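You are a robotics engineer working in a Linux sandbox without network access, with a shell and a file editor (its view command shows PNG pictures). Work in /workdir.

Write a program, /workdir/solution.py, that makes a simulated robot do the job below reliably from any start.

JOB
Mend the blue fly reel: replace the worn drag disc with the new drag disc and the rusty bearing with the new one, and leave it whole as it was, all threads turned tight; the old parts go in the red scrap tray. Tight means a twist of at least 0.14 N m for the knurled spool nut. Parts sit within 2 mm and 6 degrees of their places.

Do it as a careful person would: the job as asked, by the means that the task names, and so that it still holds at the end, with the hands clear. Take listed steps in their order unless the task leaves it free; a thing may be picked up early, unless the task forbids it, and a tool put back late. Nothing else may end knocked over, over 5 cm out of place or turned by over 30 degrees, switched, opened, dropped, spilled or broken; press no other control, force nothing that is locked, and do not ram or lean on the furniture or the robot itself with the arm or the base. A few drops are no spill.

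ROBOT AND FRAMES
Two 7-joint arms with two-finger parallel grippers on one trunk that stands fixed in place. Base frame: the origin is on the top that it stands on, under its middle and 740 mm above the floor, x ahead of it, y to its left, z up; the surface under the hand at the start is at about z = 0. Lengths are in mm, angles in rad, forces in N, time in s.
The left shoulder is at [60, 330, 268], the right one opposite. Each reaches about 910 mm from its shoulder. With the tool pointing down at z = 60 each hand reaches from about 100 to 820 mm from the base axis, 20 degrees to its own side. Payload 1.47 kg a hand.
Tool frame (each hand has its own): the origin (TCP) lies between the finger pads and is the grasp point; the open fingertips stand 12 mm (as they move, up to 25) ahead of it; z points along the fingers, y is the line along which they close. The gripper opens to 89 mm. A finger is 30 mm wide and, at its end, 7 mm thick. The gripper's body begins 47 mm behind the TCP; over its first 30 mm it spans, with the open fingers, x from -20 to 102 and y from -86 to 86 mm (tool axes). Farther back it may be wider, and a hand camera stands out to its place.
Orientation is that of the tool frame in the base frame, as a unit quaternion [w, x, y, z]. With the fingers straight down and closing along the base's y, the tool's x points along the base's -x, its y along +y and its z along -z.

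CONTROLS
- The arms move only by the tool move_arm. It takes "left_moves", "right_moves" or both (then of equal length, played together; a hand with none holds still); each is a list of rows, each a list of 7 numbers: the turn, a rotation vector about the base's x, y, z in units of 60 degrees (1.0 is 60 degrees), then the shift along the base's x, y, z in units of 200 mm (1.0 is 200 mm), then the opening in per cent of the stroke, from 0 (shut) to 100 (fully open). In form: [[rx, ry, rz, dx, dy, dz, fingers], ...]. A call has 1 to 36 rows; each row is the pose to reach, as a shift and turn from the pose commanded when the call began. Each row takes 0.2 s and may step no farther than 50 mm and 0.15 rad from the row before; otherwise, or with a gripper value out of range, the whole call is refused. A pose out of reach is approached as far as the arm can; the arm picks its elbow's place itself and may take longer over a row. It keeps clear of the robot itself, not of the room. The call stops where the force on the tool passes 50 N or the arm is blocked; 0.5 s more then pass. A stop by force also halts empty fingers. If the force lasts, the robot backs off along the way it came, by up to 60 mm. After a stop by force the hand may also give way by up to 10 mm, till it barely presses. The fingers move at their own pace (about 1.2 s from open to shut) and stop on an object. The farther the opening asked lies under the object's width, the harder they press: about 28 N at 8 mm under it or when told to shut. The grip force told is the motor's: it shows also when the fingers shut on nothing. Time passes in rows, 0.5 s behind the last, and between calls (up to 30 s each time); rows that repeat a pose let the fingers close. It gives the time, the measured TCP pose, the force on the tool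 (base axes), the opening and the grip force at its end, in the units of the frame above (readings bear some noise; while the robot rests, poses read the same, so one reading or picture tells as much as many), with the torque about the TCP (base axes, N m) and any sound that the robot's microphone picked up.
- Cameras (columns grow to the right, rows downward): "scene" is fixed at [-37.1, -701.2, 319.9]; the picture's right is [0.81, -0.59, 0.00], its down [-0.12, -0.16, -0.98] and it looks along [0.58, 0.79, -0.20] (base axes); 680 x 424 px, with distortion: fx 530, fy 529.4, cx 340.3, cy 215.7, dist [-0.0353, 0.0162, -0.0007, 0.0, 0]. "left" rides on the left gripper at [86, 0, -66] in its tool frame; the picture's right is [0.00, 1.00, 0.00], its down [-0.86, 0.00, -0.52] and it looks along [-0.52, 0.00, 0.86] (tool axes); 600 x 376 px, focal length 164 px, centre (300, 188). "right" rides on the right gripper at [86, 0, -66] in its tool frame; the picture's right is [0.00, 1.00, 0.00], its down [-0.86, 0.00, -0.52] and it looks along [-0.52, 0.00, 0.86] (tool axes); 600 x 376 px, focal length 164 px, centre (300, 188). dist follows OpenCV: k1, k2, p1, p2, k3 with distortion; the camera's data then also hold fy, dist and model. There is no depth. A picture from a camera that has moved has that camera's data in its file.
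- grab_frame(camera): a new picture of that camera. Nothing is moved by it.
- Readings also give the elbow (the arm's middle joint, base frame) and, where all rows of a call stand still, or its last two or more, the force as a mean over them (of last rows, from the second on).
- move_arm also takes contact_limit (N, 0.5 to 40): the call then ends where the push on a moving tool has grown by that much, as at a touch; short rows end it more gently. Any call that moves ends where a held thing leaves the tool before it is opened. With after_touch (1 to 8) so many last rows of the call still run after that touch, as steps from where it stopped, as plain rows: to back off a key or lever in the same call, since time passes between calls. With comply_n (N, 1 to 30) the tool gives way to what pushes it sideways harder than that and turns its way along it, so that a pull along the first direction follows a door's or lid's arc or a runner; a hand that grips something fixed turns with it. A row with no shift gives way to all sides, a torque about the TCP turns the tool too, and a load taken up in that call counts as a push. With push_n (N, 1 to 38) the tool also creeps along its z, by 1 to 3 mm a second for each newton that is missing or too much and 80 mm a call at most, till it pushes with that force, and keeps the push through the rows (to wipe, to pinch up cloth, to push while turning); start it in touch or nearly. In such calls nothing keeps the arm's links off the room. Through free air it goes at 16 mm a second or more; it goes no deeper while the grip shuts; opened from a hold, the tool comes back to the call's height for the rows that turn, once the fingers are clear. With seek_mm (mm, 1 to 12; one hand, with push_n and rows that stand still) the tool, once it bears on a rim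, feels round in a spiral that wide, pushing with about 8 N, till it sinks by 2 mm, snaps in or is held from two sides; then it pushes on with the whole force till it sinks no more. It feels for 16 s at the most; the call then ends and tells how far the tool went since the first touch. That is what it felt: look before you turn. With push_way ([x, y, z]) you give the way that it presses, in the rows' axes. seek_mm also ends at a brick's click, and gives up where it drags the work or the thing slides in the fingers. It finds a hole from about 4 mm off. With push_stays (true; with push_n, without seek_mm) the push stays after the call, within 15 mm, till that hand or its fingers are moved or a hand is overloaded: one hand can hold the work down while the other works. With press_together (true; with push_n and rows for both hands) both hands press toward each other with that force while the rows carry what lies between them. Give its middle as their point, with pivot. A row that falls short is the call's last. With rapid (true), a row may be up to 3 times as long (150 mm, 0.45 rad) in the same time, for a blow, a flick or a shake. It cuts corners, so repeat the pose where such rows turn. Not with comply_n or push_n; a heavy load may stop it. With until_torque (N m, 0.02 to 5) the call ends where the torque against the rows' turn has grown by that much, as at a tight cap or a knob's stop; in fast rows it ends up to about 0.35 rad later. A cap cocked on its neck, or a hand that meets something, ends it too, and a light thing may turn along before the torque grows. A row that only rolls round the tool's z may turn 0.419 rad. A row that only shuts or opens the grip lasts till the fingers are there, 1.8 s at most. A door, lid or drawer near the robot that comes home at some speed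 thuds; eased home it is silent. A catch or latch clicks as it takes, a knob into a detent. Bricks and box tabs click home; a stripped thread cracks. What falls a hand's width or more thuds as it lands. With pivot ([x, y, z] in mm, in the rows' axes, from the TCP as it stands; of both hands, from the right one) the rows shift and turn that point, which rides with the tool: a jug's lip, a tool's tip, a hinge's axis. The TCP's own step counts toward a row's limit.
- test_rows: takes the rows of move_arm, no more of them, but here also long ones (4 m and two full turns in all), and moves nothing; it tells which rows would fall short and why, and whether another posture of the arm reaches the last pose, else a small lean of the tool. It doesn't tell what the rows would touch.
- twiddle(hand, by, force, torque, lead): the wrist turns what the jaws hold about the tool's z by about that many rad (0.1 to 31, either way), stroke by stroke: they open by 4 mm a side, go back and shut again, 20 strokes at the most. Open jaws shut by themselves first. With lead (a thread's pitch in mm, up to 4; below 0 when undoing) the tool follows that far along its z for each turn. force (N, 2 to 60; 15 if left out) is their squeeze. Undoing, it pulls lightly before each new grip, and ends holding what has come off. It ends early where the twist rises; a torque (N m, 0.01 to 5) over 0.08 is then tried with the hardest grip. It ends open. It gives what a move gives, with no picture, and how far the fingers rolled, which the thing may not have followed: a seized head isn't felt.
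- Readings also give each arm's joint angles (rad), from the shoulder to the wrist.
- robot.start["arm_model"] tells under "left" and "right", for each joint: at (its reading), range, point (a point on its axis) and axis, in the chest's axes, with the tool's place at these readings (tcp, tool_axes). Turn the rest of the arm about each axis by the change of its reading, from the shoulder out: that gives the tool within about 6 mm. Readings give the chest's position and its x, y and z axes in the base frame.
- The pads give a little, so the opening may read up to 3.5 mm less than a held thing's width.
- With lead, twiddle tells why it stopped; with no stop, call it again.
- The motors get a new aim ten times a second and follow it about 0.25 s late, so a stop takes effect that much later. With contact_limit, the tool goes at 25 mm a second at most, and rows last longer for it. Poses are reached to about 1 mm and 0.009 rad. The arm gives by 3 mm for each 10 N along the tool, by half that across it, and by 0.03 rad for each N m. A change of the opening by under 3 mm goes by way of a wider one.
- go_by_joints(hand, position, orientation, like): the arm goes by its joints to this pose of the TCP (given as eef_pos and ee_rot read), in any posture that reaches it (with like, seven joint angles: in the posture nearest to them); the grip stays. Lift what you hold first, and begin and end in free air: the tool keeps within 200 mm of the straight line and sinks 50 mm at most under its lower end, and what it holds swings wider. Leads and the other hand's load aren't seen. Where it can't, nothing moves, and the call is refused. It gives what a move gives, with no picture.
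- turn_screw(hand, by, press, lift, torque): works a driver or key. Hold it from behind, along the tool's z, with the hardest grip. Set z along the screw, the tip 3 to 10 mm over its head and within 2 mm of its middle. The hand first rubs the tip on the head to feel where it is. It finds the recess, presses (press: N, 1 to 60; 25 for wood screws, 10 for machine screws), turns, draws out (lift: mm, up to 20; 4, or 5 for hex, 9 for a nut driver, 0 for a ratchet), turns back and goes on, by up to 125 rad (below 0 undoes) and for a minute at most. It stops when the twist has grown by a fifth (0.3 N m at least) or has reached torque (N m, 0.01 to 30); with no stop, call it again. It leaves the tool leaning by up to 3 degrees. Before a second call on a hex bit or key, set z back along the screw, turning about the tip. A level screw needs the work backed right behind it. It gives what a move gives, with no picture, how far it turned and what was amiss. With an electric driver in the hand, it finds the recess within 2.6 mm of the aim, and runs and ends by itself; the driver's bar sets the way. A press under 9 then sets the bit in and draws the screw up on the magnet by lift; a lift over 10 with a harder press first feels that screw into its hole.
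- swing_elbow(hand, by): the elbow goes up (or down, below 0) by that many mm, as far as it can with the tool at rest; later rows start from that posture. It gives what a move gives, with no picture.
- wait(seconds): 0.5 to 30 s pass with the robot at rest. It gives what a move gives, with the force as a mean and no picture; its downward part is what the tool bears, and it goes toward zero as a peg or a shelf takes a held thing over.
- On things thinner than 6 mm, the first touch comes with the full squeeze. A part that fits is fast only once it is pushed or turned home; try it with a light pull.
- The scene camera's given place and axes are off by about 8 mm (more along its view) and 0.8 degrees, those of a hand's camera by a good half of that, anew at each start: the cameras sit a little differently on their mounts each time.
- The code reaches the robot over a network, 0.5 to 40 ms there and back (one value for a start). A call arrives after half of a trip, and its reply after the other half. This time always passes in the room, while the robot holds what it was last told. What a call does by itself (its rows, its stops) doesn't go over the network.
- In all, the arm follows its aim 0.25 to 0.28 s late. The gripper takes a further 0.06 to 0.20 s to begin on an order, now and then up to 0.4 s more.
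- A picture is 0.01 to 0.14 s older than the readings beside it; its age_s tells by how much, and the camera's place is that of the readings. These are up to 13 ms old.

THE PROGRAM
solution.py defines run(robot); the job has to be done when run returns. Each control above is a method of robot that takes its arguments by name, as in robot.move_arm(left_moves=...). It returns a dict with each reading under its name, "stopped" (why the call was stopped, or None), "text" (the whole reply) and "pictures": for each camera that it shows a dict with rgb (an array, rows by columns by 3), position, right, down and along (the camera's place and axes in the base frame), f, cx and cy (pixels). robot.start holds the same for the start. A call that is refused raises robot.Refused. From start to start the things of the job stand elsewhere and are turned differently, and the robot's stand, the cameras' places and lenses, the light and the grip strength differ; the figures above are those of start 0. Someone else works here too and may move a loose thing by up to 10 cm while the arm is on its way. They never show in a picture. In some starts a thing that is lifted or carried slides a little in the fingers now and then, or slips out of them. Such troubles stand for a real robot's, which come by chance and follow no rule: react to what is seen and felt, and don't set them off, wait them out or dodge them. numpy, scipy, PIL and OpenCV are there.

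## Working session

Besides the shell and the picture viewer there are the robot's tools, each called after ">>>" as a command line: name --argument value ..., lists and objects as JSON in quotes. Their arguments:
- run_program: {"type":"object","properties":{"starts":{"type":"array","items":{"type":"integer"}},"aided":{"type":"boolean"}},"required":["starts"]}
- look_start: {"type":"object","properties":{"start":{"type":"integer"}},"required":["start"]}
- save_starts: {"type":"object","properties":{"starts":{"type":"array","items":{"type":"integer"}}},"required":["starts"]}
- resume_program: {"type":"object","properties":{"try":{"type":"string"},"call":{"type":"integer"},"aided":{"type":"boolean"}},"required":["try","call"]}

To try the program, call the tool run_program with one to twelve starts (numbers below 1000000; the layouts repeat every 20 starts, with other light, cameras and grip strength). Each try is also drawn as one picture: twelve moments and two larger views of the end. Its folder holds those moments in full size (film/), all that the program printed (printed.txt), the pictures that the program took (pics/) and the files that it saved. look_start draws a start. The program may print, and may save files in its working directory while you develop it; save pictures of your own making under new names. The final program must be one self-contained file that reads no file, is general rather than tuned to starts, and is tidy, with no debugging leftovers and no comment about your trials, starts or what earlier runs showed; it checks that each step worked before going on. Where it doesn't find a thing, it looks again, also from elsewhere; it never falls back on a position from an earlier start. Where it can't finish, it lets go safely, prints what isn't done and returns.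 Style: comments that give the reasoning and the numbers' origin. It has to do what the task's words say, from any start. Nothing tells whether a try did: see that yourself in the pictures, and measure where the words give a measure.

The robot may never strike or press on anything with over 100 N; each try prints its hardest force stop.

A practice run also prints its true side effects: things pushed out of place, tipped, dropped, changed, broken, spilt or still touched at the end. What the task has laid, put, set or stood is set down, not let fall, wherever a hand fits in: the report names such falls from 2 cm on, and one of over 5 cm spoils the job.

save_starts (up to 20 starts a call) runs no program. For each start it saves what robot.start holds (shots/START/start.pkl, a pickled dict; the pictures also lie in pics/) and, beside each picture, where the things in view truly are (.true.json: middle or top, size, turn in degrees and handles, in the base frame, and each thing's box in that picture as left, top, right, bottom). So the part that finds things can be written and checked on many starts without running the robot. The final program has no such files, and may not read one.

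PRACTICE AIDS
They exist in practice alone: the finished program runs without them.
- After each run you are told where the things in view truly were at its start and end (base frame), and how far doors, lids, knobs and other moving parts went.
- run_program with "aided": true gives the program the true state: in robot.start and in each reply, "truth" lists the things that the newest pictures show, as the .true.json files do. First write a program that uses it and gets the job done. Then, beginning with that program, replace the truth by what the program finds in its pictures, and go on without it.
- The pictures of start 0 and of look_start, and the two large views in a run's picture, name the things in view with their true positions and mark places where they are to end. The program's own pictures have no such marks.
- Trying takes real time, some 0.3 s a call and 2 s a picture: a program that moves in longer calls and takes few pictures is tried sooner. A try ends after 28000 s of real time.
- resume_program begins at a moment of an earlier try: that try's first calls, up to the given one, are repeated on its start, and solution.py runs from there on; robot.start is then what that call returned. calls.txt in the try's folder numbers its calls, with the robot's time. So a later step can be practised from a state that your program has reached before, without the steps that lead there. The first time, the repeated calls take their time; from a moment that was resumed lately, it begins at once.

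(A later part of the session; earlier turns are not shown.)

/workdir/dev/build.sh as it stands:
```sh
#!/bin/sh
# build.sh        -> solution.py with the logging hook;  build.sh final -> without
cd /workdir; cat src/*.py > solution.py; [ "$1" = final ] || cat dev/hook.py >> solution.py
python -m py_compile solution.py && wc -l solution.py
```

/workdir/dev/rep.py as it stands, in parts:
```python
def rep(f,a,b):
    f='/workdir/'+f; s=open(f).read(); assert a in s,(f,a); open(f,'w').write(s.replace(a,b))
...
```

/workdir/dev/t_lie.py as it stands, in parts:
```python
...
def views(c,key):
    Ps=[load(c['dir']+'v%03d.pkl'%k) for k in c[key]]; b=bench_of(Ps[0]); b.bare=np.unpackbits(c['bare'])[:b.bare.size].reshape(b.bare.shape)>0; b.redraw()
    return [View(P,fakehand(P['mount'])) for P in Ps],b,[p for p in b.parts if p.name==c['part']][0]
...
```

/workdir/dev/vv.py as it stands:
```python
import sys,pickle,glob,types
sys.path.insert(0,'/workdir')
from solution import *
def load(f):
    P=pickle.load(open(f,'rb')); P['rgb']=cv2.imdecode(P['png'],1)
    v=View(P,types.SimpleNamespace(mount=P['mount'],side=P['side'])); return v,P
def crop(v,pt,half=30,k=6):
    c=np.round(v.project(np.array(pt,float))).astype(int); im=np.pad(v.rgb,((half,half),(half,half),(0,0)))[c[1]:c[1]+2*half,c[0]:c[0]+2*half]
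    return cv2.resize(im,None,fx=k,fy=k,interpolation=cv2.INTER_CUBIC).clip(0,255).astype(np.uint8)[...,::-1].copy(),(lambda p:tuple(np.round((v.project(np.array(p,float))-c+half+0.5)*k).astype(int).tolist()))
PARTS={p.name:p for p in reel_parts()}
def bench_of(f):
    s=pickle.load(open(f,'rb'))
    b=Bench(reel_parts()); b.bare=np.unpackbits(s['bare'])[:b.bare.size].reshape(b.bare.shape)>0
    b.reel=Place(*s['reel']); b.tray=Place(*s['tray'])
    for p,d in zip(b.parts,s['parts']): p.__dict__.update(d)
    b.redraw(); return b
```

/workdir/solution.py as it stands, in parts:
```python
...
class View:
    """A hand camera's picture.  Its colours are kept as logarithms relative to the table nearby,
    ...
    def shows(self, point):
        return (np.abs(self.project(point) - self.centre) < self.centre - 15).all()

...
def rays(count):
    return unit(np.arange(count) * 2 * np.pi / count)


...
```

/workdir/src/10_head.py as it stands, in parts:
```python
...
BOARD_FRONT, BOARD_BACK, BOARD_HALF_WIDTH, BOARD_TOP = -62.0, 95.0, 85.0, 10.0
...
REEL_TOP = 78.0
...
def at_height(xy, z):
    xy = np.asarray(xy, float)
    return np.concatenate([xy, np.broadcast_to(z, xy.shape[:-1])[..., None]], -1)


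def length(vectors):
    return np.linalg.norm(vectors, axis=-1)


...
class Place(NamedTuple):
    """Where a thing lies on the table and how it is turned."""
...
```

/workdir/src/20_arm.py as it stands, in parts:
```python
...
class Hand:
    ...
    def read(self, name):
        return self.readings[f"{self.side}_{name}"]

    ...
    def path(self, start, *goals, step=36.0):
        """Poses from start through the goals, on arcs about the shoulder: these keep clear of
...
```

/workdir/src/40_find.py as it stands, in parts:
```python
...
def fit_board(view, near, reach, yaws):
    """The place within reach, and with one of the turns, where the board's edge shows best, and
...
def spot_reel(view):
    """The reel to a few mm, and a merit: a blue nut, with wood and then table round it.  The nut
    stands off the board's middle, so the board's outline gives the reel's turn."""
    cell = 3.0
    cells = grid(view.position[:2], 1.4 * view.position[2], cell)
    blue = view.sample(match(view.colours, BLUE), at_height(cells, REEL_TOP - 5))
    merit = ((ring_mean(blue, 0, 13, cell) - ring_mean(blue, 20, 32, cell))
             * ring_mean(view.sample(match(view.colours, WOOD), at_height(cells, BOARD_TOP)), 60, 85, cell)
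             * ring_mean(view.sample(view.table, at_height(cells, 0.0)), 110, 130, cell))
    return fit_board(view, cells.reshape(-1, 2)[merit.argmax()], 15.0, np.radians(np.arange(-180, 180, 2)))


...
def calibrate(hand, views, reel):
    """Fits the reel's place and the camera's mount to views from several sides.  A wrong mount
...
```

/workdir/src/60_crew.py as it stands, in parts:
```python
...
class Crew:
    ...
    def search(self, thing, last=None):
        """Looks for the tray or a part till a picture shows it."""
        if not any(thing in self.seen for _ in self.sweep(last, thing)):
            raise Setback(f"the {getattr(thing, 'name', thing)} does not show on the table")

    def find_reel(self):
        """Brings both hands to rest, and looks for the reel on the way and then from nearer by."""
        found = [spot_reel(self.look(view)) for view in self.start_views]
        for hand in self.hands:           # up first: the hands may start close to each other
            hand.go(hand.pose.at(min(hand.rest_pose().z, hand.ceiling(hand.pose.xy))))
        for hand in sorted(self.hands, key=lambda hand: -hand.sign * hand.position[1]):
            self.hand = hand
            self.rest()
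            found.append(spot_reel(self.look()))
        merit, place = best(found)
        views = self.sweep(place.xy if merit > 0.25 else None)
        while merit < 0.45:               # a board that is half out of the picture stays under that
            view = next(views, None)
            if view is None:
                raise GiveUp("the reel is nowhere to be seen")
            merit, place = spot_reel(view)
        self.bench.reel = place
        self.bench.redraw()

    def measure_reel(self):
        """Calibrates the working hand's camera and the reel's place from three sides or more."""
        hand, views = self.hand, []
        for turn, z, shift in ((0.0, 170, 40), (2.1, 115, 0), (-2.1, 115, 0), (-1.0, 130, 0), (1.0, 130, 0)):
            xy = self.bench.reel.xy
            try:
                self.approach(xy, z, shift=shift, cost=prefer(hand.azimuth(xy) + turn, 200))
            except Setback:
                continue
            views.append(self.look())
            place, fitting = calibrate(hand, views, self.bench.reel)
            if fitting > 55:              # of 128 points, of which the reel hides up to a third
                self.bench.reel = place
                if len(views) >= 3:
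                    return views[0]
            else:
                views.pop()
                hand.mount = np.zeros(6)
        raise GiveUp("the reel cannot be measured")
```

```bash
cd /workdir; cat dev/hook.py | head -150; cat dev/t_cal.py; ls runs/036_start283 runs/036_start283/pics; head -30 runs/036_start283/log.txt | cut -c1-200
```

```text
# ================================================================= DEV HOOK (not in the final file)
import pickle as _pk, time as _time, traceback as _tb
_TN={'spool nut':'knurled spool nut','spool':'reel spool'}
_L=None; _S={'n':0,'truth':{},'rep':None,'calls':0,'clock':0}
def _log(*a):
    global _L
    if _L is None: _L=open('log.txt','w')
    print('[%d %.0f]'%(_S['calls'],_S['clock']),*a,file=_L,flush=True)
def _f(x,n=1): return np.round(np.asarray(x,float),n).tolist()
class _Robot:
    def __init__(s,r): s.r=r; s.start=r.start; s.Refused=r.Refused
    def __getattr__(s,name):
        fn=getattr(s.r,name)
        def call(**kw):
            try: rep=fn(**kw)
            except s.r.Refused as e:
                _log('REFUSED',name,e); raise
            _S['calls']+=1; _S['clock']=rep.get('clock',_S['clock'])
            side=kw.get('hand') or kw.get('camera') or ('left' if 'left_moves' in kw else 'right')
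            opt={k:(v if not isinstance(v,list) else len(v)) for k,v in kw.items() if k not in('hand',)}
            if name=='grab_frame':
                _S['truth']={t['name']:t for t in rep.get('truth') or []}
            elif name=='test_rows':
                if 'every row' not in rep['text']: _log('  test',rep['text'][-230:].replace('\n',' '))
            elif name!='wait':
                R=Rotation.from_quat(np.roll(rep[side+'_ee_rot'],-1)).apply([1,0,0])
                extra=[l for l in rep['text'].split('\n') if not l.startswith(('clock','left_','right_','chest','right joints','left joints','stopped'))]
                _log('  .',name,side[0],' '.join(f'{k[:7]}={v}' for k,v in opt.items()),rep[side+'_eef_pos'],'h%.0f'%np.degrees(angle_of(R)),'F',rep[side+'_ft_force'],'g',rep[side+'_finger_gap'],'el',_f(rep[side+'_elbow'],0),'j',_f(np.array(rep[side+'_joint angles'])[[0,1,2,6]]),rep['stopped'] or '',*extra)
            return rep
        return call
_look0=Hand.look
def _look(self):
    v=_look0(self); _S['n']+=1; rp=_S['rep']; v.n=_S['n']; v.truth=_S['truth']
    P={k:x for k,x in v.picture.items() if k!='rgb'}
    P.update(png=cv2.imencode('.png',np.asarray(v.picture['rgb']))[1],truth=list(_S['truth'].values()),mount=self.mount.copy(),side=self.side,tcp=self.position,gap=self.gap,heading=self.pose.heading,
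             held=rp.held.name if rp.held else None,hang=rp.hang,reel=rp.bench.reel and tuple(rp.bench.reel),tray=rp.bench.tray and tuple(rp.bench.tray),parts=[(p.name,p.on_spindle,p.xy,p.level) for p in rp.bench.parts],why=[f.name for f in _tb.extract_stack()[-8:-1] if f.name not in('w','_look','look','_clook')][-1])
    _pk.dump(P,open('v%03d.pkl'%_S['n'],'wb'))
    msg=''
    if rp.held:
        t=_S['truth'].get(_TN.get(rp.held.name,rp.held.name))
        if t: msg='HELD true offset %s dz %.1f tilt %s yaw %s'%(_f(turned(np.array(t['centre'][:2])-self.position[:2],-self.pose.heading)),t['foot_top_z'][0]-(self.position[2]-rp.hang),t['tilt'],t['yaw'])
    _log('PIC v%03d'%_S['n'],P['why'],msg)
    return v
Hand.look=_look
_clook0=Crew.look
def _clook(self,*a,**k):
    v=_clook0(self,*a,**k); out=[]
    for p in self.bench.parts:
        t=_S['truth'].get(_TN.get(p.name,p.name))
        if p in self.seen: out.append(f"{p.name} {_f(p.foot,0)}"+(f" e{_f(p.xy-t['centre'][:2])}" if t else ' NO-TRUTH' if _S['truth'] else '')+(f" TILT{t['tilt']}" if t and t['tilt']>3 else ''))
        elif t and not p.on_spindle and p is not self.held and length(v.position[:2]-t['centre'][:2])<0.8*v.position[2]: out.append(f"(unseen {p.name} {t['centre']} t{t['tilt']})")
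    if 'tray' in self.seen:
        t=_S['truth'].get('scrap tray'); out.append(f"tray {_f(self.bench.tray.xy,0)}"+(f" e{_f(self.bench.tray.xy-t['centre'][:2])}" if t else ''))
    _log('   sees',' | '.join(out)); return v
Crew.look=_clook
def _wrap(cls,name,after=None):
    fn=getattr(cls,name)
    def w(self,*a,**k):
        _log(name.upper(),self.hand.side,*[x.name if isinstance(x,Part) else _f(x,0) for x in a if isinstance(x,(Part,np.ndarray))])
        try: r=fn(self,*a,**k)
        except (Setback,GiveUp) as e:
            _log('!!',name,repr(e)); raise
        if after: after(self,r,*a)
        return r
    setattr(cls,name,w)
def _seated(self,v,part):
    f=fit_part(v,part,part.foot,2.0)
    _log('SEATED',part.name,'likeness %.2f'%likeness(v,part,f,slice(2,8)),[(n[:9],t['centre'][:2],t['foot_top_z'],t['yaw'],t['tilt']) for n,t in _S['truth'].items() if 'centre' in t and length(self.bench.reel.xy-t['centre'][:2])<50])
for _n in ('put_aside','scrap','fit','screw_on','search','recover','pick','lay_aside','rest','present','turn_back','retrieve','salvage','back_out'): _wrap(Repair,_n)
_find0=find_lie; _CASES=[]
def find_lie(views,part,around,reach,*a):
    t0=_time.process_time(); lie=_find0(views,part,around,reach,*a)
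    ts=[v.truth.get(_TN.get(part.name,part.name)) for v in views]; t=next((t for t in ts[::-1] if t),None)
    _log('LIE',part.name,'case %d n%d at %s merit %.2f'%(len(_CASES),len(views),_f(around,0),lie.merit),_f(lie.middle),'tilt %.0f dir %.0f'%(np.degrees(np.arccos(lie.axis[2])),np.degrees(angle_of(lie.axis))),
         t and 'TRUE %s t%s err %.1f'%(t['centre'],t['tilt'],length(lie.middle+lie.axis*(t['size'][2]-part.face)/2-t['centre'])),'cpu %.0f'%(_time.process_time()-t0))
    _CASES.append(dict(part=part.name,truth=t,close=[v.n for v in views],around=around,reach=reach,lie=tuple(lie),bare=np.packbits(a[0].bare))); _pk.dump(_CASES,open('cases.pkl','wb'))
    return lie
_lower0=Repair.lower
def _lower(self,goal):
    if any(g[1] is goal for g in _S.get('grips',[])):
        k,g=next((k,g) for k,g in enumerate(_S['grips']) if g[1] is goal)
        _log('GRIP #%d merit %.0f (best %.0f)'%(k,g[0],_S['grips'][0][0]),_f(goal.position),'h%.0f rel %.0f lean %.0f -> %.0f w%.0f'%(*np.degrees([goal.heading,goal.heading-self.hand.azimuth(goal.xy),goal.lean,g[3]]),g[2]),'clear %.1f'%self.bench.clearance(hand_outline(goal,g[2]+6),_S['gp']).min())
    return _lower0(self,goal)
Repair.lower=_lower
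_wrap(Repair,'grips',lambda s,r,p,l:_S.update(grips=r,gp=p))
_wrap(Repair,'measure_reel',lambda s,r:_log('REEL',_f(s.bench.reel.xy,2),_f(np.degrees(s.bench.reel.yaw),2),'mount',_f(s.hand.mount[:3]),_f(np.degrees(s.hand.mount[3:]),2)))
_wrap(Repair,'measure_turn',lambda s,r,p:_log('TURN',r,_f(np.degrees(p.yaw)),'true',_f(wrap((_S['truth'].get(p.name) or {'yaw':np.nan})['yaw'],90))))
_wrap(Repair,'check_seated',_seated)
_clear0=Crew.arm_is_clear
def _clear(self,path):
    P=self.hand.forearms([self.hand.pose,*path]); r=self.bench.room_for_arm(P); ok=_clear0(self,path)
    if r.min()<30: k=np.unravel_index(r.argmin(),r.shape); _log('ARM',self.hand.side,ok,'room %.0f start %.0f'%(r.min(),r[0].min()),'pose %d/%d pt %d'%(k[0],len(r),k[1]),_f(P[k],0),'to',_f(path[-1].position,0))
    return ok
Crew.arm_is_clear=_clear
_travel0=Crew.travel
def travel(self,path):
    e=self.hand.forearms(path)[-1,:2].mean(0); _travel0(self,path); d=length(e-self.hand.read('elbow'))
    _log('ELB miss %.0f'%d)
Crew.travel=travel
_init0=Repair.__init__
def _init(self,robot): _init0(self,robot); _S['rep']=self
Repair.__init__=_init
_insist0=Repair.insist; _steps0=Repair.steps
def _dump(self,lost=None):
    _pk.dump(dict(step=_S['step'],calls=_S['calls'],lost=lost,
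        parts=[dict(p.__dict__) for p in self.bench.parts] and [{k:v for k,v in p.__dict__.items() if k in ('on_spindle','xy','level','yaw')} for p in self.bench.parts],
        reel=tuple(self.bench.reel),tray=tuple(self.bench.tray),bare=np.packbits(self.bench.bare),mounts=[h.mount for h in self.hands],side=self.hand.side,handle=self.bench.handle),open('%s%04d.pkl'%('lost' if lost else 'state',_S['calls']),'wb'))
_recover0=Repair.recover
def _recover(self,part):
    if not self.held: _dump(self,part.name)
    return _recover0(self,part)
Repair.recover=_recover
def _insist(self,step,part):
    _log('STEP',part.name,'cpu %.0f'%_time.process_time())
    _S['step']=[i for i,(_,s,p) in enumerate(_steps0(self)) if s==step and p is part][:1]; _S['step']=(_S['step'] or [0])[0]; _dump(self)
    return _insist0(self,step,part)
Repair.insist=_insist
_run0=run
def run(robot):
    _S['truth']={t['name']:t for t in robot.start.get('truth') or []}
    try: _run0(_Robot(robot))
    except Exception:
        _log(_tb.format_exc()); print('CRASH',_tb.format_exc()[-300:])
    finally:
        b=_S['rep'].bench; cv2.imwrite('map.png',np.dstack([b.bare*255,np.clip(b.from_tall*2,0,255),(b.from_tall<=0)*255]).astype(np.uint8)[::-1,::-1]); _log('END cpu %.0f'%_time.process_time())
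import sys,re; sys.path.insert(0,'dev')
from vv import *
import time
for d in sys.argv[1:]:
    L=re.findall(r'PIC v(\d+) measure_reel',open(d+'/log.txt').read())
    vs=[load(d+'/v%s.pkl'%n) for n in L]; out=''
    for side in ('left','right'):
        vv=[(v,P) for v,P in vs if P['side']==side]
        if not vv: continue
        h=types.SimpleNamespace(mount=np.zeros(6)); reel=Place(*vv[0][1]['reel'])
        for v,P in vv: v.hand=h
        ns=[]
        for k in range(1,len(vv)+1):
            reel,n=calibrate(h,[v for v,_ in vv[:k]],reel); ns.append(int(n))
        out+=' %s %s %.1f'%(ns,np.round(reel.xy,1),np.degrees(reel.yaw))
    print(d[5:],out,flush=True)
runs/036_start283:
calls.txt
film
film.png
log.txt
map.png
pics
printed.txt
solution.py
v001.pkl
v002.pkl
v003.pkl
v004.pkl
v005.pkl
v006.pkl
v007.pkl

runs/036_start283/pics:
000_left.json
000_left.png
000_right.json
000_right.png
000_scene.json
000_scene.png
009_left.json
009_left.png
016_right.json
016_right.png
025_left.json
025_left.png
033_left.json
033_left.png
041_left.json
041_left.png
046_left.json
046_left.png
052_left.json
052_left.png
[0 0]    sees (unseen new drag disc [19.0, -103.0, 5.0] t0) | (unseen new bearing [57.0, -206.0, 4.0] t0) | tray [251.0, 296.0] e[3.1, -3.6]
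[0 0]    sees tray [249.0, 296.0] e[1.3, -4.4]
[1 5]   . move_arm r right_m=4 [366.3, -135.5, 500.8] h180 F [-0.2, 0.6, -0.1] g 88.8 el [63.0, -359.0, 563.0] j [1.0, -0.2, -0.4, -2.5] 
[2 6]   . move_arm l left_mo=4 [355.1, 161.5, 499.7] h-180 F [0.4, 0.5, 0.4] g 89.0 el [57.0, 384.0, 559.0] j [1.1, -0.3, -0.4, -2.5] 
[2 6] REST left
[4 11]   . move_arm l left_mo=20 [407.9, 257.9, 499.9] h-52 F [-0.2, 0.4, -0.3] g 89.0 el [48.0, 362.0, 564.0] j [0.7, -0.3, -0.3, -0.6] 
[5 14]   . move_arm l left_mo=8 [418.5, 297.2, 500.4] h-5 F [0.5, 0.8, 0.3] g 89.0 el [46.0, 357.0, 566.0] j [0.5, -0.2, -0.3, 0.1] 
[5 14] ELB miss 3
[7 14] PIC v001 find_reel 
[7 14]    sees new drag disc [16.0, -99.0, 0.0] e[-2.6, 4.2] | new bearing [56.0, -204.0, 0.0] e[-1.5, 2.3] | tray [251.0, 304.0]
[7 14] REST right
[9 22]   . move_arm r right_m=20 [412.2, -252.1, 500.8] h52 F [0.8, 1.1, -0.4] g 88.8 el [51.0, -354.0, 563.0] j [0.6, -0.2, -0.3, -0.6] 
[10 24]   . move_arm r right_m=8 [419.6, -298.3, 499.7] h5 F [0.5, 0.3, -0.4] g 88.8 el [48.0, -356.0, 562.0] j [0.5, -0.2, -0.3, 0.1] 
[10 24] ELB miss 3
[12 25] PIC v002 find_reel 
[12 25]    sees new drag disc [18.0, -93.0, 0.0] e[-0.8, 9.7] | new bearing [56.0, -196.0, 0.0] e[-1.5, 9.6] | tray [254.0, 310.0]
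[12 25] REST right
[14 29]   . move_arm r right_m=3 [418.7, -298.6, 499.7] h5 F [0.2, 0.7, 0.3] g 88.8 el [48.0, -355.0, 565.0] j [0.5, -0.2, -0.3, 0.1] 
[14 29] ELB miss 1
[14 29] MEASURE_REEL left
[16 50]   . move_arm l left_mo=17 contact=10 [183.0, 32.8, 168.9] h-67 F [-0.6, 0.2, -0.3] g 89.0 el [9.0, 392.0, 553.0] j [1.0, -0.4, 0.2, -0.1] 
[17 52] ELB miss 2
[19 52] PIC v003 measure_reel 
[19 52]    sees new drag disc [20.0, -102.0, 0.0] e[1.0, 1.3]
[21 64]   . move_arm l left_mo=20 contact=10 [199.4, 7.4, 330.4] h25 F [0.4, 0.4, 0.5] g 89.0 el [-28.0, 371.0, 549.0] j [0.6, -0.5, 0.4, 1.4] 
[23 76]   . move_arm l left_mo=10 contact=10 [198.5, -0.3, 116.6] h45 F [0.4, -0.4, 0.5] g 89.0 el [23.0, 317.0, 563.0] j [0.6, -0.2, 0.6, 1.8] 
[23 76] ELB miss 1
[25 76] PIC v004 measure_reel 
[25 76]    sees 
[27 90]   . move_arm l left_mo=20 contact=10 [199.2, -1.0, 330.3] h-44 F [0.6, -0.2, -0.7] g 89.0 el [-0.0, 377.0, 554.0] j [0.9, -0.4, 0.2, 0.3] 
```

```bash
cd /workdir; cat dev/vv.py; python - <<'E'
import cv2,numpy as np
d='runs/036_start283/pics/'
ims=[cv2.imread(d+n) for n in ('000_left.png','009_left.png','016_right.png','025_left.png')]
cv2.imwrite('pics/t.png',np.vstack([np.hstack(ims[:2]),np.hstack(ims[2:])]))
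E
```

```text
import sys,pickle,glob,types
sys.path.insert(0,'/workdir')
from solution import *
def load(f):
    P=pickle.load(open(f,'rb')); P['rgb']=cv2.imdecode(P['png'],1)
    v=View(P,types.SimpleNamespace(mount=P['mount'],side=P['side'])); return v,P
def crop(v,pt,half=30,k=6):
    c=np.round(v.project(np.array(pt,float))).astype(int); im=np.pad(v.rgb,((half,half),(half,half),(0,0)))[c[1]:c[1]+2*half,c[0]:c[0]+2*half]
    return cv2.resize(im,None,fx=k,fy=k,interpolation=cv2.INTER_CUBIC).clip(0,255).astype(np.uint8)[...,::-1].copy(),(lambda p:tuple(np.round((v.project(np.array(p,float))-c+half+0.5)*k).astype(int).tolist()))
PARTS={p.name:p for p in reel_parts()}
def bench_of(f):
    s=pickle.load(open(f,'rb'))
    b=Bench(reel_parts()); b.bare=np.unpackbits(s['bare'])[:b.bare.size].reshape(b.bare.shape)>0
    b.reel=Place(*s['reel']); b.tray=Place(*s['tray'])
    for p,d in zip(b.parts,s['parts']): p.__dict__.update(d)
    b.redraw(); return b
```

View /workdir/pics/t.png

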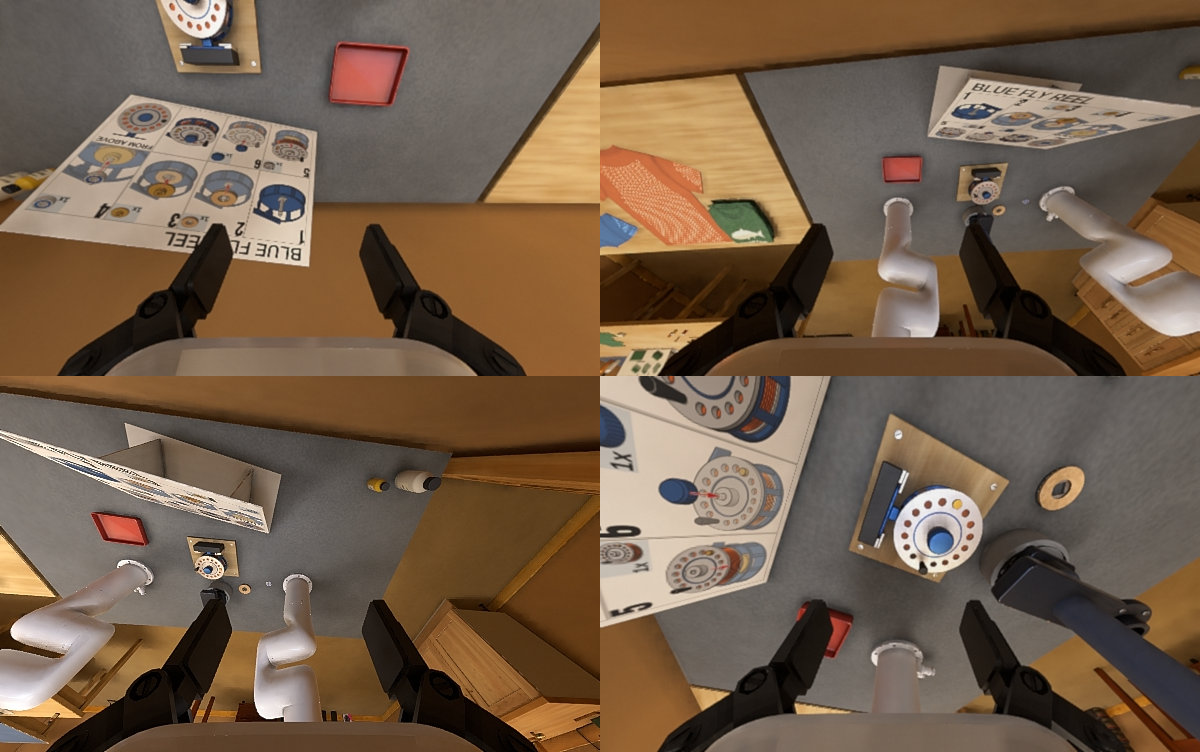

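```bash
cd /workdir; export OMP_NUM_THREADS=1; python - <<'E'
import sys; sys.path.insert(0,'dev')
from vv import *
for n in range(1,8):
    v,P=load('runs/036_start283/v%03d.pkl'%n)
    m,p=spot_reel(v)
    print(n,round(float(m),2),np.round(p.xy,1),round(np.degrees(p.yaw)),P['reel'],np.round(P['mount'],3),[(t['centre'],t['yaw']) for t in P['truth'] if 'nut' in t['name']])
    if n>=3:
        v.hand.mount=np.zeros(6)
        print('   ',calibrate(v.hand,[v],Place(*P['reel'])), fit_board(v,P['reel'][0],30.,P['reel'][1]+np.radians(np.arange(-4,5))))
E
```

```text
1 0.4 [151.    7.2] 0 None [0. 0. 0. 0. 0. 0.] [([148.0, 0.0, 72.0], -90.0)]
2 0.42 [147.6  11.6] -2 None [0. 0. 0. 0. 0. 0.] [([148.0, 0.0, 72.0], -90.0)]
3 0.79 [149.5   2. ] 0 (array([200. ,  -1.2]), np.float64(0.0)) [0. 0. 0. 0. 0. 0.] [([148.0, 0.0, 72.0], -90.0)]
    (Place(xy=array([168.58586508,   3.11167181]), yaw=np.float64(-0.005397323573357193)), np.int64(51)) (np.float32(0.5358998), Place(xy=array([170. ,   3.3]), yaw=np.float64(-0.017453292519943295)))
4 0.66 [145.4   0.2] 0 (array([200. ,  -1.2]), np.float64(0.0)) [0. 0. 0. 0. 0. 0.] [([148.0, 0.0, 72.0], -90.0)]
    (Place(xy=array([174.44942645,  -0.8995163 ]), yaw=np.float64(-0.0027334150368057177)), np.int64(48)) (np.float32(0.5256229), Place(xy=array([170. ,  -1.2]), yaw=np.float64(0.0)))
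5 0.98 [148.8  -3.6] 0 (array([200. ,  -1.2]), np.float64(0.0)) [0. 0. 0. 0. 0. 0.] [([148.0, 0.0, 72.0], -90.0)]
    (Place(xy=array([169.34017553,  -3.11583736]), yaw=np.float64(-0.005287000534775899)), np.int64(52)) (np.float32(0.52667296), Place(xy=array([170. ,  -2.7]), yaw=np.float64(-0.017453292519943295)))
6 0.66 [150.    0.5] 0 (array([200. ,  -1.2]), np.float64(0.0)) [0. 0. 0. 0. 0. 0.] [([148.0, 0.0, 72.0], -90.0)]
    (Place(xy=array([178.01676963,  -2.64003874]), yaw=np.float64(-0.008202086151866763)), np.int64(40)) (np.float32(0.41762954), Place(xy=array([170. ,  -1.2]), yaw=np.float64(-0.017453292519943295)))
7 0.72 [147.6   3.5] 0 (array([200. ,  -1.2]), np.float64(0.0)) [0. 0. 0. 0. 0. 0.] [([148.0, 0.0, 72.0], -90.0)]
    (Place(xy=array([176.09979986,   2.95011193]), yaw=np.float64(-0.005936091442805847)), np.int64(50)) (np.float32(0.5455931), Place(xy=array([171.5,   3.3]), yaw=np.float64(0.0)))
```

```bash
cd /workdir; export OMP_NUM_THREADS=1; ls shots | wc -l; python - <<'E'
import sys,json; sys.path.insert(0,'dev')
from vv import *
import re
out=[]
for d in sorted(glob.glob('runs/03[0246]_start*')):
    try: v,P=load(d+'/v003.pkl')
    except Exception: continue
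    m=re.search(r'\] REEL \[(.*?), (.*?)\]',open(d+'/log.txt').read())
    true=np.array([float(m[1]),float(m[2])]) if m else np.array([148,0.])
    s=d[5:]
    for side in ('left','right'):
        J=json.load(open(d+'/pics/000_%s.json'%side)); J['rgb']=cv2.imread(d+'/pics/000_%s.png'%side)[...,::-1]
        J['position']=np.array(J['position'])
        v=View(J,types.SimpleNamespace(mount=np.zeros(6))); mm,p=spot_reel(v); s+=' %.2f/%3.0f'%(mm,length(p.xy-true))
    for n in (1,2,3):
        v,P=load(d+'/v%03d.pkl'%n); mm,p=spot_reel(v); s+=' | %.2f/%3.0f z%.0f'%(mm,length(p.xy-true),P['tcp'][2])
    print(s,flush=True)
E
```

```text
19
030_start200 0.93/  4 0.81/  5 | 0.64/  2 z499 | 0.39/  5 z500 | 0.60/  3 z168
030_start201 0.84/  5 0.66/  6 | 0.37/  9 z499 | 0.40/ 10 z500 | 0.85/  5 z170
030_start202 0.59/  9 0.56/ 21 | 0.37/ 11 z499 | 0.55/ 12 z500 | 0.48/  6 z170
030_start203 0.05/239 0.44/ 62 | 0.34/ 15 z500 | 0.44/  4 z500 | 0.94/  3 z329
030_start204 0.94/  6 0.84/  3 | 0.59/  6 z499 | 0.60/  6 z500 | 0.83/  4 z173
030_start205 0.64/  2 0.78/ 12 | 0.44/  5 z500 | 0.39/ 12 z500 | 0.83/  4 z168
030_start206 0.42/  6 0.16/284 | 0.34/ 20 z500 | 0.37/ 13 z499 | 0.51/  5 z330
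030_start207 0.76/  4 0.76/  9 | 0.79/  8 z500 | 0.88/ 10 z500 | 0.82/  2 z171
030_start208 0.85/  5 0.10/252 | 0.72/  4 z500 | 0.59/ 14 z500 | 0.74/  5 z170
030_start209 0.46/  5 0.60/  2 | 0.50/ 10 z500 | 0.62/  9 z500 | 0.62/  8 z170
030_start210 0.43/ 40 0.82/  3 | 0.51/  2 z500 | 0.45/  9 z499 | 0.83/  4 z171
030_start218 0.68/  7 0.14/316 | 0.39/  9 z500 | 0.40/  4 z500 | 0.51/  2 z170
032_start140 0.94/ 10 0.85/  7 | 0.53/  3 z500 | 0.63/  4 z500 | 0.70/  5 z170
032_start141 0.89/ 10 0.48/  4 | 0.50/  3 z500 | 0.37/ 10 z499 | 0.84/  9 z171
032_start143 0.27/ 66 0.49/ 58 | 0.37/ 11 z499 | 0.37/  5 z499 | 0.52/  4 z170
032_start146 0.47/  5 0.12/255 | 0.34/ 11 z500 | 0.34/  7 z500 | 0.57/  2 z169
032_start147 0.50/  5 0.65/  8 | 0.64/  5 z499 | 0.79/  7 z499 | 0.79/  3 z167
032_start151 0.61/  8 0.07/260 | 0.49/  2 z501 | 0.38/  8 z497 | 0.77/  5 z170
032_start152 0.52/  8 0.81/  4 | 0.62/  2 z500 | 0.36/ 13 z499 | 0.46/ 11 z172
032_start153 0.37/ 57 0.27/147 | 0.56/  8 z500 | 0.40/  9 z500 | 0.77/  9 z172
032_start154 0.63/  5 0.55/  2 | 0.60/  4 z500 | 0.36/  2 z500 | 0.54/  4 z170
032_start155 0.69/  8 0.79/  5 | 0.52/  2 z501 | 0.59/ 18 z498 | 0.84/  8 z170
032_start156 0.61/  8 0.75/  4 | 0.44/  3 z501 | 0.45/  8 z500 | 0.74/  4 z171
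032_start158 0.27/ 74 0.93/  6 | 0.41/  4 z500 | 0.57/ 12 z500 | 0.89/  2 z169
034_start220 0.79/  1 0.91/  5 | 0.59/  2 z500 | 0.42/  2 z499 | 0.85/  1 z169
034_start221 0.37/ 13 0.92/  8 | 0.37/ 10 z500 | 0.53/ 10 z500 | 0.49/  2 z170
034_start222 0.73/  3 0.47/  8 | 0.38/ 14 z500 | 0.44/ 10 z500 | 0.81/  5 z170
034_start223 0.50/  1 0.15/247 | 0.55/  5 z501 | 0.46/  8 z500 | 0.90/  3 z170
034_start226 0.13/245 0.12/285 | 0.37/  7 z501 | 0.44/ 15 z500 | 0.88/  8 z330
034_start227 0.72/  2 0.63/  1 | 0.76/  1 z501 | 0.63/  3 z500 | 1.00/  1 z171
034_start229 0.45/355 0.58/355 | 0.44/363 z501 | 0.62/356 z501 | 0.58/346 z168
034_start238 0.41/  4 0.42/ 28 | 0.45/  5 z500 | 0.49/  4 z500 | 0.86/  1 z169
034_start243 0.42/ 73 0.30/ 74 | 0.57/  2 z500 | 0.37/ 19 z500 | 0.49/  6 z171
034_start246 0.81/  3 0.89/ 12 | 0.47/  4 z499 | 0.35/ 10 z501 | 0.82/  8 z169
034_start247 0.52/ 14 0.66/  8 | 0.64/  3 z500 | 0.80/ 10 z500 | 0.88/  4 z170
034_start249 0.60/  2 0.73/ 11 | 0.45/  4 z498 | 0.92/  2 z500 | 0.98/  1 z175
036_start262 0.53/ 46 0.41/  3 | 0.42/ 10 z500 | 0.42/ 11 z500 | 0.69/  4 z169
036_start263 0.05/242 0.55/  8 | 0.44/ 11 z500 | 0.50/  4 z501 | 0.86/  3 z170
036_start265 0.86/  9 0.79/  6 | 0.42/  8 z500 | 0.63/  9 z500 | 0.84/  6 z170
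036_start266 0.73/  1 0.09/293 | 0.36/  8 z500 | 0.37/ 14 z500 | 0.84/  2 z170
036_start267 0.54/  8 0.77/  8 | 0.69/  8 z500 | 0.21/ 57 z500 | 0.99/  6 z169
036_start269 0.49/  8 0.74/ 12 | 0.65/ 10 z501 | 0.80/  3 z498 | 0.99/  9 z170
036_start273 0.40/ 64 0.76/  2 | 0.59/  5 z499 | 0.43/  8 z500 | 0.84/  2 z170
036_start278 0.13/348 0.65/ 22 | 0.36/ 11 z500 | 0.40/  1 z500 | 0.43/  8 z171
036_start279 0.31/ 45 0.36/ 13 | 0.43/  7 z499 | 0.41/  8 z498 | 0.88/  6 z332
036_start282 0.21/ 71 0.07/275 | 0.57/  2 z498 | 0.39/  6 z499 | 0.87/  1 z169
036_start283 0.43/ 50 0.46/ 52 | 0.40/  8 z500 | 0.42/ 12 z500 | 0.79/  2 z169
036_start298 0.46/ 57 0.44/ 10 | 0.51/  1 z500 | 0.38/  9 z500 | 0.85/  1 z169
```

```bash
cd /workdir; export OMP_NUM_THREADS=1; cat dev/rep.py; python - <<'E'
import sys; sys.path.insert(0,'dev')
from rep import *
rep('src/40_find.py','''    return fit_board(view, cells.reshape(-1, 2)[merit.argmax()], 15.0, np.radians(np.arange(-180, 180, 2)))
''','''    merit, reel = fit_board(view, cells.reshape(-1, 2)[merit.argmax()], 15.0, np.radians(np.arange(-180, 180, 2)))
    whole = view.shows(at_height(reel.xy + BOARD_HALF_WIDTH * rays(12), REEL_TOP))
    return merit if whole else merit / 2, reel      # with the nut out of the picture, the blue stem passes for it
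''')
rep('src/60_crew.py','''                views.pop()
                hand.mount = np.zeros(6)
''','''                hand.mount = np.zeros(6)
                merit, place = spot_reel(views.pop())
                self.bench.reel = place if merit > 0.6 else self.bench.reel
''')
rep('src/60_crew.py','''        while merit < 0.45:               # a board that is half out of the picture stays under that
''','''        while merit < 0.33:               # from high up the board gets 0.35 or more, other things half of that
''')
E
dev/build.sh; python - <<'E'
import sys,json; sys.path.insert(0,'dev')
from vv import *
import re
out=[]
for d in sorted(glob.glob('runs/03[0246]_start*')):
    try: v,P=load(d+'/v003.pkl')
    except Exception: continue
    m=re.search(r'\] REEL \[(.*?), (.*?)\]',open(d+'/log.txt').read())
    if not m and '283' not in d: continue
    true=np.array([float(m[1]),float(m[2])]) if m else np.array([148,0.])
    R=[]
    for side in ('left','right'):
        J=json.load(open(d+'/pics/000_%s.json'%side)); J['rgb']=cv2.imread(d+'/pics/000_%s.png'%side)[...,::-1]
        J['position']=np.array(J['position'])
        v=View(J,types.SimpleNamespace(mount=np.zeros(6))); mm,p=spot_reel(v); R.append((round(float(mm),2),round(length(p.xy-true))))
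    for n in (1,2):
        v,P=load(d+'/v%03d.pkl'%n); mm,p=spot_reel(v); R.append((round(float(mm),2),round(length(p.xy-true))))
    out.append(R)
print(sorted(max(R) for R in out))
print(sorted([r for R in out for r in R if r[1]>25])[-6:])
E
```

```text
def rep(f,a,b):
    f='/workdir/'+f; s=open(f).read(); assert a in s,(f,a); open(f,'w').write(s.replace(a,b))
def between(f,a,b,new):
    f='/workdir/'+f; s=open(f).read(); i=s.index(a); j=s.index(b,i) if b else len(s); open(f,'w').write(s[:i]+new+s[j:])
2033 solution.py
[(0.34, 11), (0.37, 11), (0.37, 13), (0.37, 14), (0.4, 1), (0.4, 4), (0.42, 5), (0.42, 11), (0.42, 12), (0.43, 7), (0.44, 4), (0.44, 10), (0.44, 15), (0.45, 8), (0.47, 4), (0.49, 2), (0.49, 4), (0.5, 3), (0.5, 4), (0.51, 1), (0.51, 2), (0.53, 10), (0.55, 5), (0.55, 12), (0.56, 8), (0.57, 2), (0.57, 2), (0.57, 12), (0.59, 5), (0.6, 4), (0.62, 2), (0.62, 9), (0.72, 4), (0.76, 1), (0.77, 8), (0.78, 12), (0.79, 5), (0.79, 7), (0.8, 3), (0.8, 10), (0.86, 9), (0.88, 10), (0.91, 5), (0.92, 2), (0.93, 4), (0.94, 6), (0.94, 10)]
[(0.22, 62), (0.23, 52), (0.23, 57), (0.24, 58), (0.26, 46), (0.27, 147)]
```

```bash
cd /workdir; cat dev/rl dev/sg; dev/rl 036.262 | cut -c1-210 | tail -60
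```

```text
#!/bin/sh
# compact rescue log
for r in "$@"; do echo "== $r"; grep -E "DROP|LIE|GRIP #|!! salvage|!! lay|!! pick" /workdir/runs/$(echo $r | sed 's/\./_start/')/log.txt | sed -E 's/^\[([0-9]+) [0-9]+\]/\1/; s/\.0\b//g; s/ cpu.*//; s/LIE .* case/ L/; s/ at \[[^]]*\]//; s/Setback//; s/, /,/g; s/merit/m/; s/the fingers //' | cut -c1-125; done
#!/bin/sh
dev/seg $1 $2 $3 400 | sed -E 's/el \[[^]]*\] j \[[^]]*\]//' | cut -c1-${4:-170}
== 036.262
240  L 0 n6 m 0.08 [156.2,-160.6,14.5] tilt 30 dir -163 TRUE [27,-271,5] t180 err 170.1
244  L 1 n1 m 0.69 [222.2,33.5,55.7] tilt 167 dir -72 TRUE [27,-271,5] t180 err 365.2
249  L 2 n1 m 0.45 [212.7,27.5,60.7] tilt 165 dir -110 TRUE [27,-271,5] t180 err 355.8
253  L 3 n1 m 0.40 [169.3,-33.6,55.5] tilt 50 dir 160 TRUE [27,-271,5] t180 err 281.3
257  L 4 n1 m 0.42 [303.8,218.8,23.4] tilt 22 dir 8 TRUE [27,-271,5] t180 err 563
263  L 5 n1 m 0.61 [222.6,40.9,55.6] tilt 171 dir -120 TRUE [27,-271,5] t180 err 371.6
267  L 6 n1 m 0.43 [239.8,12.8,71.5] tilt 87 dir 125 TRUE [27,-271,5] t180 err 361
271  L 7 n1 m 0.48 [280.2,-271.9,23.6] tilt 163 dir -38 TRUE [27,-271,5] t180 err 253.9
300  L 8 n6 m 0.10 [220.3,37.6,53.4] tilt 162 dir -140 TRUE [27,-271,5] t180 err 367.2
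335  L 9 n6 m 0.08 [278,-254.3,15.1] tilt 31 dir -14 TRUE [27,-271,5] t180 err 251.9
363  L 10 n6 m 0.10 [224.6,38.2,56] tilt 156 dir -48 TRUE [27,-271,5] t180 err 370.4
368 GRIP #0 m -57 (best -57) [226.1,36.5,77.4] h-48 rel -113 lean -30 -> 66 w50 clear 3.5
374 !! salvage ('did not close on the new drag disc')
401  L 11 n6 m 0.10 [156.3,-40.4,13.9] tilt 28 dir 175 TRUE [27,-271,5] t180 err 264.5
430  L 12 n6 m 0.07 [160.5,-38.2,12.9] tilt 19 dir 102 TRUE [27,-271,5] t180 err 268.6
434  L 13 n1 m 0.31 [155.6,-33.9,36.1] tilt 54 dir 171 TRUE [27,-271,5] t180 err 271.5
439  L 14 n1 m 0.34 [160.1,-37.7,30.7] tilt 46 dir 163 TRUE [27,-271,5] t180 err 269.8
443  L 15 n1 m 0.43 [542,-387.9,24.2] tilt 46 dir 89 TRUE [27,-271,5] t180 err 528.4
447  L 16 n1 m 0.36 [244.4,6.5,65.1] tilt 129 dir 96 TRUE [27,-271,5] t180 err 357.7
452  L 17 n1 m 0.40 [281.9,-273.8,22.5] tilt 6 dir 131 TRUE [27,-271,5] t180 err 255.6
458  L 18 n1 m 0.47 [273.6,-66.9,72.5] tilt 108 dir -4 TRUE [27,-271,5] t180 err 327.3
462  L 19 n1 m 0.39 [168.7,-27.5,32.3] tilt 30 dir 167 TRUE [27,-271,5] t180 err 283
489  L 20 n6 m 0.08 [287,-94.4,54.1] tilt 91 dir 180 TRUE [27,-271,5] t180 err 317.9
509  L 21 n3 m 0.07 [531.8,-352.4,33.4] tilt 60 dir 92 TRUE [27,-271,5] t180 err 512.1
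542  L 22 n6 m 0.10 [279.4,-253.9,14.2] tilt 24 dir -164 TRUE [27,-271,5] t180 err 253.1
572  L 23 n6 m 0.09 [204.7,8.8,63.5] tilt 113 dir 111 TRUE [27,-271,5] t180 err 336.7
600  L 24 n6 m 0.08 [186.9,21.7,55] tilt 159 dir 21 TRUE [27,-271,5] t180 err 337.3
628  L 25 n6 m 0.07 [268.7,-30.7,15.6] tilt 18 dir -95 TRUE [27,-271,5] t180 err 341
632 GRIP #0 m -16 (best -16) [277.4,-255.1,27.1] h31 rel 12 lean 10 -> -14 w50 clear 2.7
640 !! salvage ('did not close on the new drag disc')
672  L 26 n6 m 0.08 [172.4,-167.9,34.3] tilt 106 dir 8 TRUE [27,-271,5] t180 err 180.8
679  L 27 n1 m 0.37 [163.7,-163.5,34.6] tilt 89 dir -0 TRUE [27,-271,5] t180 err 176.5
684  L 28 n1 m 0.31 [268.6,-176.6,35.7] tilt 77 dir -85 TRUE [27,-271,5] t180 err 261.1
689  L 29 n1 m 0.51 [226.1,41.3,57.6] tilt 167 dir -37 TRUE [27,-271,5] t180 err 374.1
693  L 30 n1 m 0.50 [245.6,5.1,66.5] tilt 126 dir 92 TRUE [27,-271,5] t180 err 357.6
697  L 31 n1 m 0.28 [288.4,-284.7,34.7] tilt 106 dir -81 TRUE [27,-271,5] t180 err 263.5
704  L 32 n1 m 0.38 [169.3,-33.3,56.2] tilt 47 dir 164 TRUE [27,-271,5] t180 err 281.7
708  L 33 n1 m 0.42 [165.1,-31,27.2] tilt 31 dir 163 TRUE [27,-271,5] t180 err 277.8
737  L 34 n6 m 0.07 [186.1,25,58.2] tilt 131 dir 84 TRUE [27,-271,5] t180 err 340.4
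765  L 35 n6 m 0.06 [256.5,46.4,68.8] tilt 148 dir -158 TRUE [27,-271,5] t180 err 396.7
793  L 36 n6 m 0.09 [151.8,-38.5,17] tilt 52 dir 170 TRUE [27,-271,5] t180 err 264.1
822  L 37 n6 m 0.06 [155.4,-161.2,15.7] tilt 35 dir -165 TRUE [27,-271,5] t180 err 169.1
```

```bash
cd /workdir; dev/sg 036_start262 178 212 200
```

```text
[178 494]   . r n2 contact=15 [193.9, -308.4, 41.1] h9 F [0.2, 0.4, 0.8] g 49.3  
[178 494] LAY_ASIDE right
[180 499]   . r n20 [370.6, -449.7, 40.3] h-21 F [0.5, 0.3, -0.2] g 49.3  
[180 499] ELB miss 80
[181 500]   . r n2 contact=4 [369.6, -450.6, 34.5] h-21 F [-0.5, -0.1, 0.3] g 49.3  
[182 502]   . r n18 contact=3 [370.6, -450.6, 28.8] h-21 F [0.3, -0.5, -0.4] g 49.3  STOP 7: contact; the commanded pose now lies on the row's line, as far along as the tool got
[183 503]   . r n1 [369.6, -450.5, 28.6] h-21 F [-0.8, 0.4, -0.2] g 57.6  
[184 505]   . r n5 contact=10 [381.9, -454.5, 72.1] h-21 F [0.7, 0, 1.1] g 57.6  
[185 507]   . r n5 contact=15 [381.9, -454.8, 112.8] h-21 F [-0.1, -0.1, -0.4] g 57.6  
[185 507] PICK right new drag disc
[186 508]   . r n1 [381.9, -454.8, 112.8] h-21 F [0.1, 0.3, -0.4] g 63.7  
[186 508] MEASURE_TURN right new drag disc
[188 513]   . r n18 [345.6, -516.9, 111.9] h75 F [0.3, 0.1, -0.6] g 63.7  
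[188 513] ELB miss 10
[190 514]    sees new drag disc [371, -451, 0] e[-0.7, 0.4]
[190 514] TURN True 34.4 true 34.0
[191 516]   . swing_elbow r by=300 [345.2, -517.2, 111.8] h75 F [-0.8, 0, -0.7] g 63.7   right hand out of reach, approached as far as the arm can: row 1
[193 519]   . r n7 [371.6, -449.8, 113.1] h45 F [0.2, 0.6, -0.6] g 63.7  
[193 519] ELB miss 3
[195 520]    sees clutch plate [276, -252, 0] e[-2.8, -0.6] | new drag disc [372, -452, 0] e[-0.4, -0.6]
[196 521]   . r n1 [372.1, -451.5, 113.3] h45 F [-0.2, 0.9, -0.7] g 63.7  
[197 526]   . r n20 contact=6 [371.5, -451.3, 53.7] h45 F [0.7, -0.5, 0.1] g 63.7  
[198 527]   . r n5 contact=6 [371.3, -451.1, 37.6] h45 F [0.6, -0.4, -0.2] g 63.7  
[199 529]   . r n5 contact=6 [371.7, -450.9, 25.2] h45 F [0.2, 0.3, 0.3] g 63.7  
[200 530]   . r n1 [371.1, -451.9, 25.4] h45 F [1, 0.2, 0] g 63.7  
[201 530]   . r n1 [371.8, -452.1, 24.4] h45 F [0.4, 0.1, -0.7] g 63.7  
[202 532]   . r n1 [371.8, -452.1, 24.9] h45 F [-0.3, 0.5, 0.9] g 49.7  
[203 533]   . r n2 contact=15 [372.2, -452.5, 37.9] h45 F [1.2, 0.5, -0.5] g 49.7  
[205 534] PIC v022 present HELD true offset [0.9, -0.5] dz 0.3 tilt 0 yaw -56.0
[207 539]   . r n20 [374.7, -436.6, 330.1] h44 F [-0.3, -0.4, -0.1] g 49.7  
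[208 543]   . r n20 [280.8, -152.4, 329.5] h19 F [0, -0.3, -0.4] g 49.7  
[209 546]   . r n20 [198.4, -99, 275.8] h11 F [0.9, -0.1, -0.4] g 39.4  STOP 13: the held thing left the tool heard: thud
[209 546] RECOVER right new drag disc
[209 546] RETRIEVE right new drag disc
[209 546] REST right
[210 548]   . swing_elbow r by=300 [198.5, -98.9, 275.8] h11 F [0.9, -0.2, 0.7] g 39.4   right hand out of reach, approached as far as the arm can: row 1
[212 552]   . r n14 [420.1, -297.1, 501.5] h5 F [-0.6, 0.3, 0] g 39.4  
[212 552] ELB miss 6
```

```bash
cd /workdir; grep -n "!!" runs/036_start282/log.txt runs/036_start278/log.txt runs/036_start267/log.txt | cut -c1-170; grep -c "leant on\|was blocked" runs/036*/log.txt | tr '\n' ' '; grep "ARM.*False" runs/036*/log.txt | cut -c1-150 | head; cat runs/036*/printed.txt | grep -v "^The reel" | cut -c1-150 | sort | uniq -c
```

```text
runs/036_start282/log.txt:298:[266 626] !! fit Setback('the clutch plate does not go down to its seat')
runs/036_start282/log.txt:335:[298 702] !! fit Setback('the clutch plate does not go down to its seat')
runs/036_start282/log.txt:361:[321 735] !! present Setback('the clutch plate has left the fingers')
runs/036_start282/log.txt:362:[321 735] !! fit Setback('the clutch plate has left the fingers')
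runs/036_start282/log.txt:410:[369 816] !! fit Setback('the clutch plate does not go down to its seat')
runs/036_start278/log.txt:232:[197 540] !! pick Setback('the fingers met something on their way down')
runs/036_start278/log.txt:233:[197 540] !! present Setback('the fingers met something on their way down')
runs/036_start278/log.txt:234:[197 540] !! fit Setback('the fingers met something on their way down')
runs/036_start262/log.txt:0 runs/036_start263/log.txt:0 runs/036_start265/log.txt:0 runs/036_start266/log.txt:0 runs/036_start267/log.txt:0 runs/036_start269/log.txt:0 runs/036_start273/log.txt:0 runs/036_start278/log.txt:0 runs/036_start279/log.txt:0 runs/036_start282/log.txt:0 runs/036_start283/log.txt:0 runs/036_start298/log.txt:0 runs/036_start266/log.txt:[274 719] ARM left False room 0 start 145 pose 32/33 pt 2 [248.0, -129.0, 297.0] to [259.0, -230.0, 27.0]
runs/036_start266/log.txt:[275 719] ARM left False room 0 start 145 pose 32/33 pt 2 [248.0, -129.0, 297.0] to [259.0, -230.0, 27.0]
runs/036_start266/log.txt:[276 719] ARM left False room -15 start 145 pose 25/26 pt 2 [266.0, -126.0, 294.0] to [259.0, -230.0, 27.0]
runs/036_start267/log.txt:[221 529] ARM left False room -26 start 91 pose 33/34 pt 2 [587.0, 246.0, 294.0] to [681.0, 202.0, 27.0]
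runs/036_start267/log.txt:[222 529] ARM left False room -25 start 91 pose 36/37 pt 2 [585.0, 241.0, 295.0] to [681.0, 202.0, 27.0]
runs/036_start267/log.txt:[223 529] ARM left False room -28 start 91 pose 25/26 pt 2 [590.0, 256.0, 292.0] to [681.0, 202.0, 27.0]
runs/036_start267/log.txt:[224 529] ARM left False room -28 start 91 pose 24/25 pt 2 [591.0, 256.0, 292.0] to [681.0, 202.0, 27.0]
runs/036_start267/log.txt:[225 529] ARM left False room -27 start 91 pose 25/26 pt 2 [589.0, 252.0, 293.0] to [681.0, 202.0, 27.0]
runs/036_start267/log.txt:[226 529] ARM left False room -27 start 91 pose 24/25 pt 2 [590.0, 254.0, 293.0] to [681.0, 202.0, 27.0]
runs/036_start267/log.txt:[227 529] ARM left False room -27 start 91 pose 24/25 pt 2 [590.0, 254.0, 293.0] to [681.0, 202.0, 27.0]
      1 Stopped: the new drag disc is nowhere to be seen. Not done: fit the new drag disc, fit the clutch plate, fit the new bearing, fit the spool, tighten t
      1 Stopped: the reel cannot be measured. Not done: take off the spool nut, take off the spool, scrap the rusty bearing, take off the clutch plate, scrap 
      3 Trying again: the clutch plate does not go down to its seat.
      1 Trying again: the clutch plate has left the fingers.
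      2 Trying again: the fingers did not close on the new drag disc.
      1 Trying again: the fingers met something on their way down.
      1 Trying again: the new drag disc has left the fingers.
      1 Trying again: the spool has left the fingers.
```

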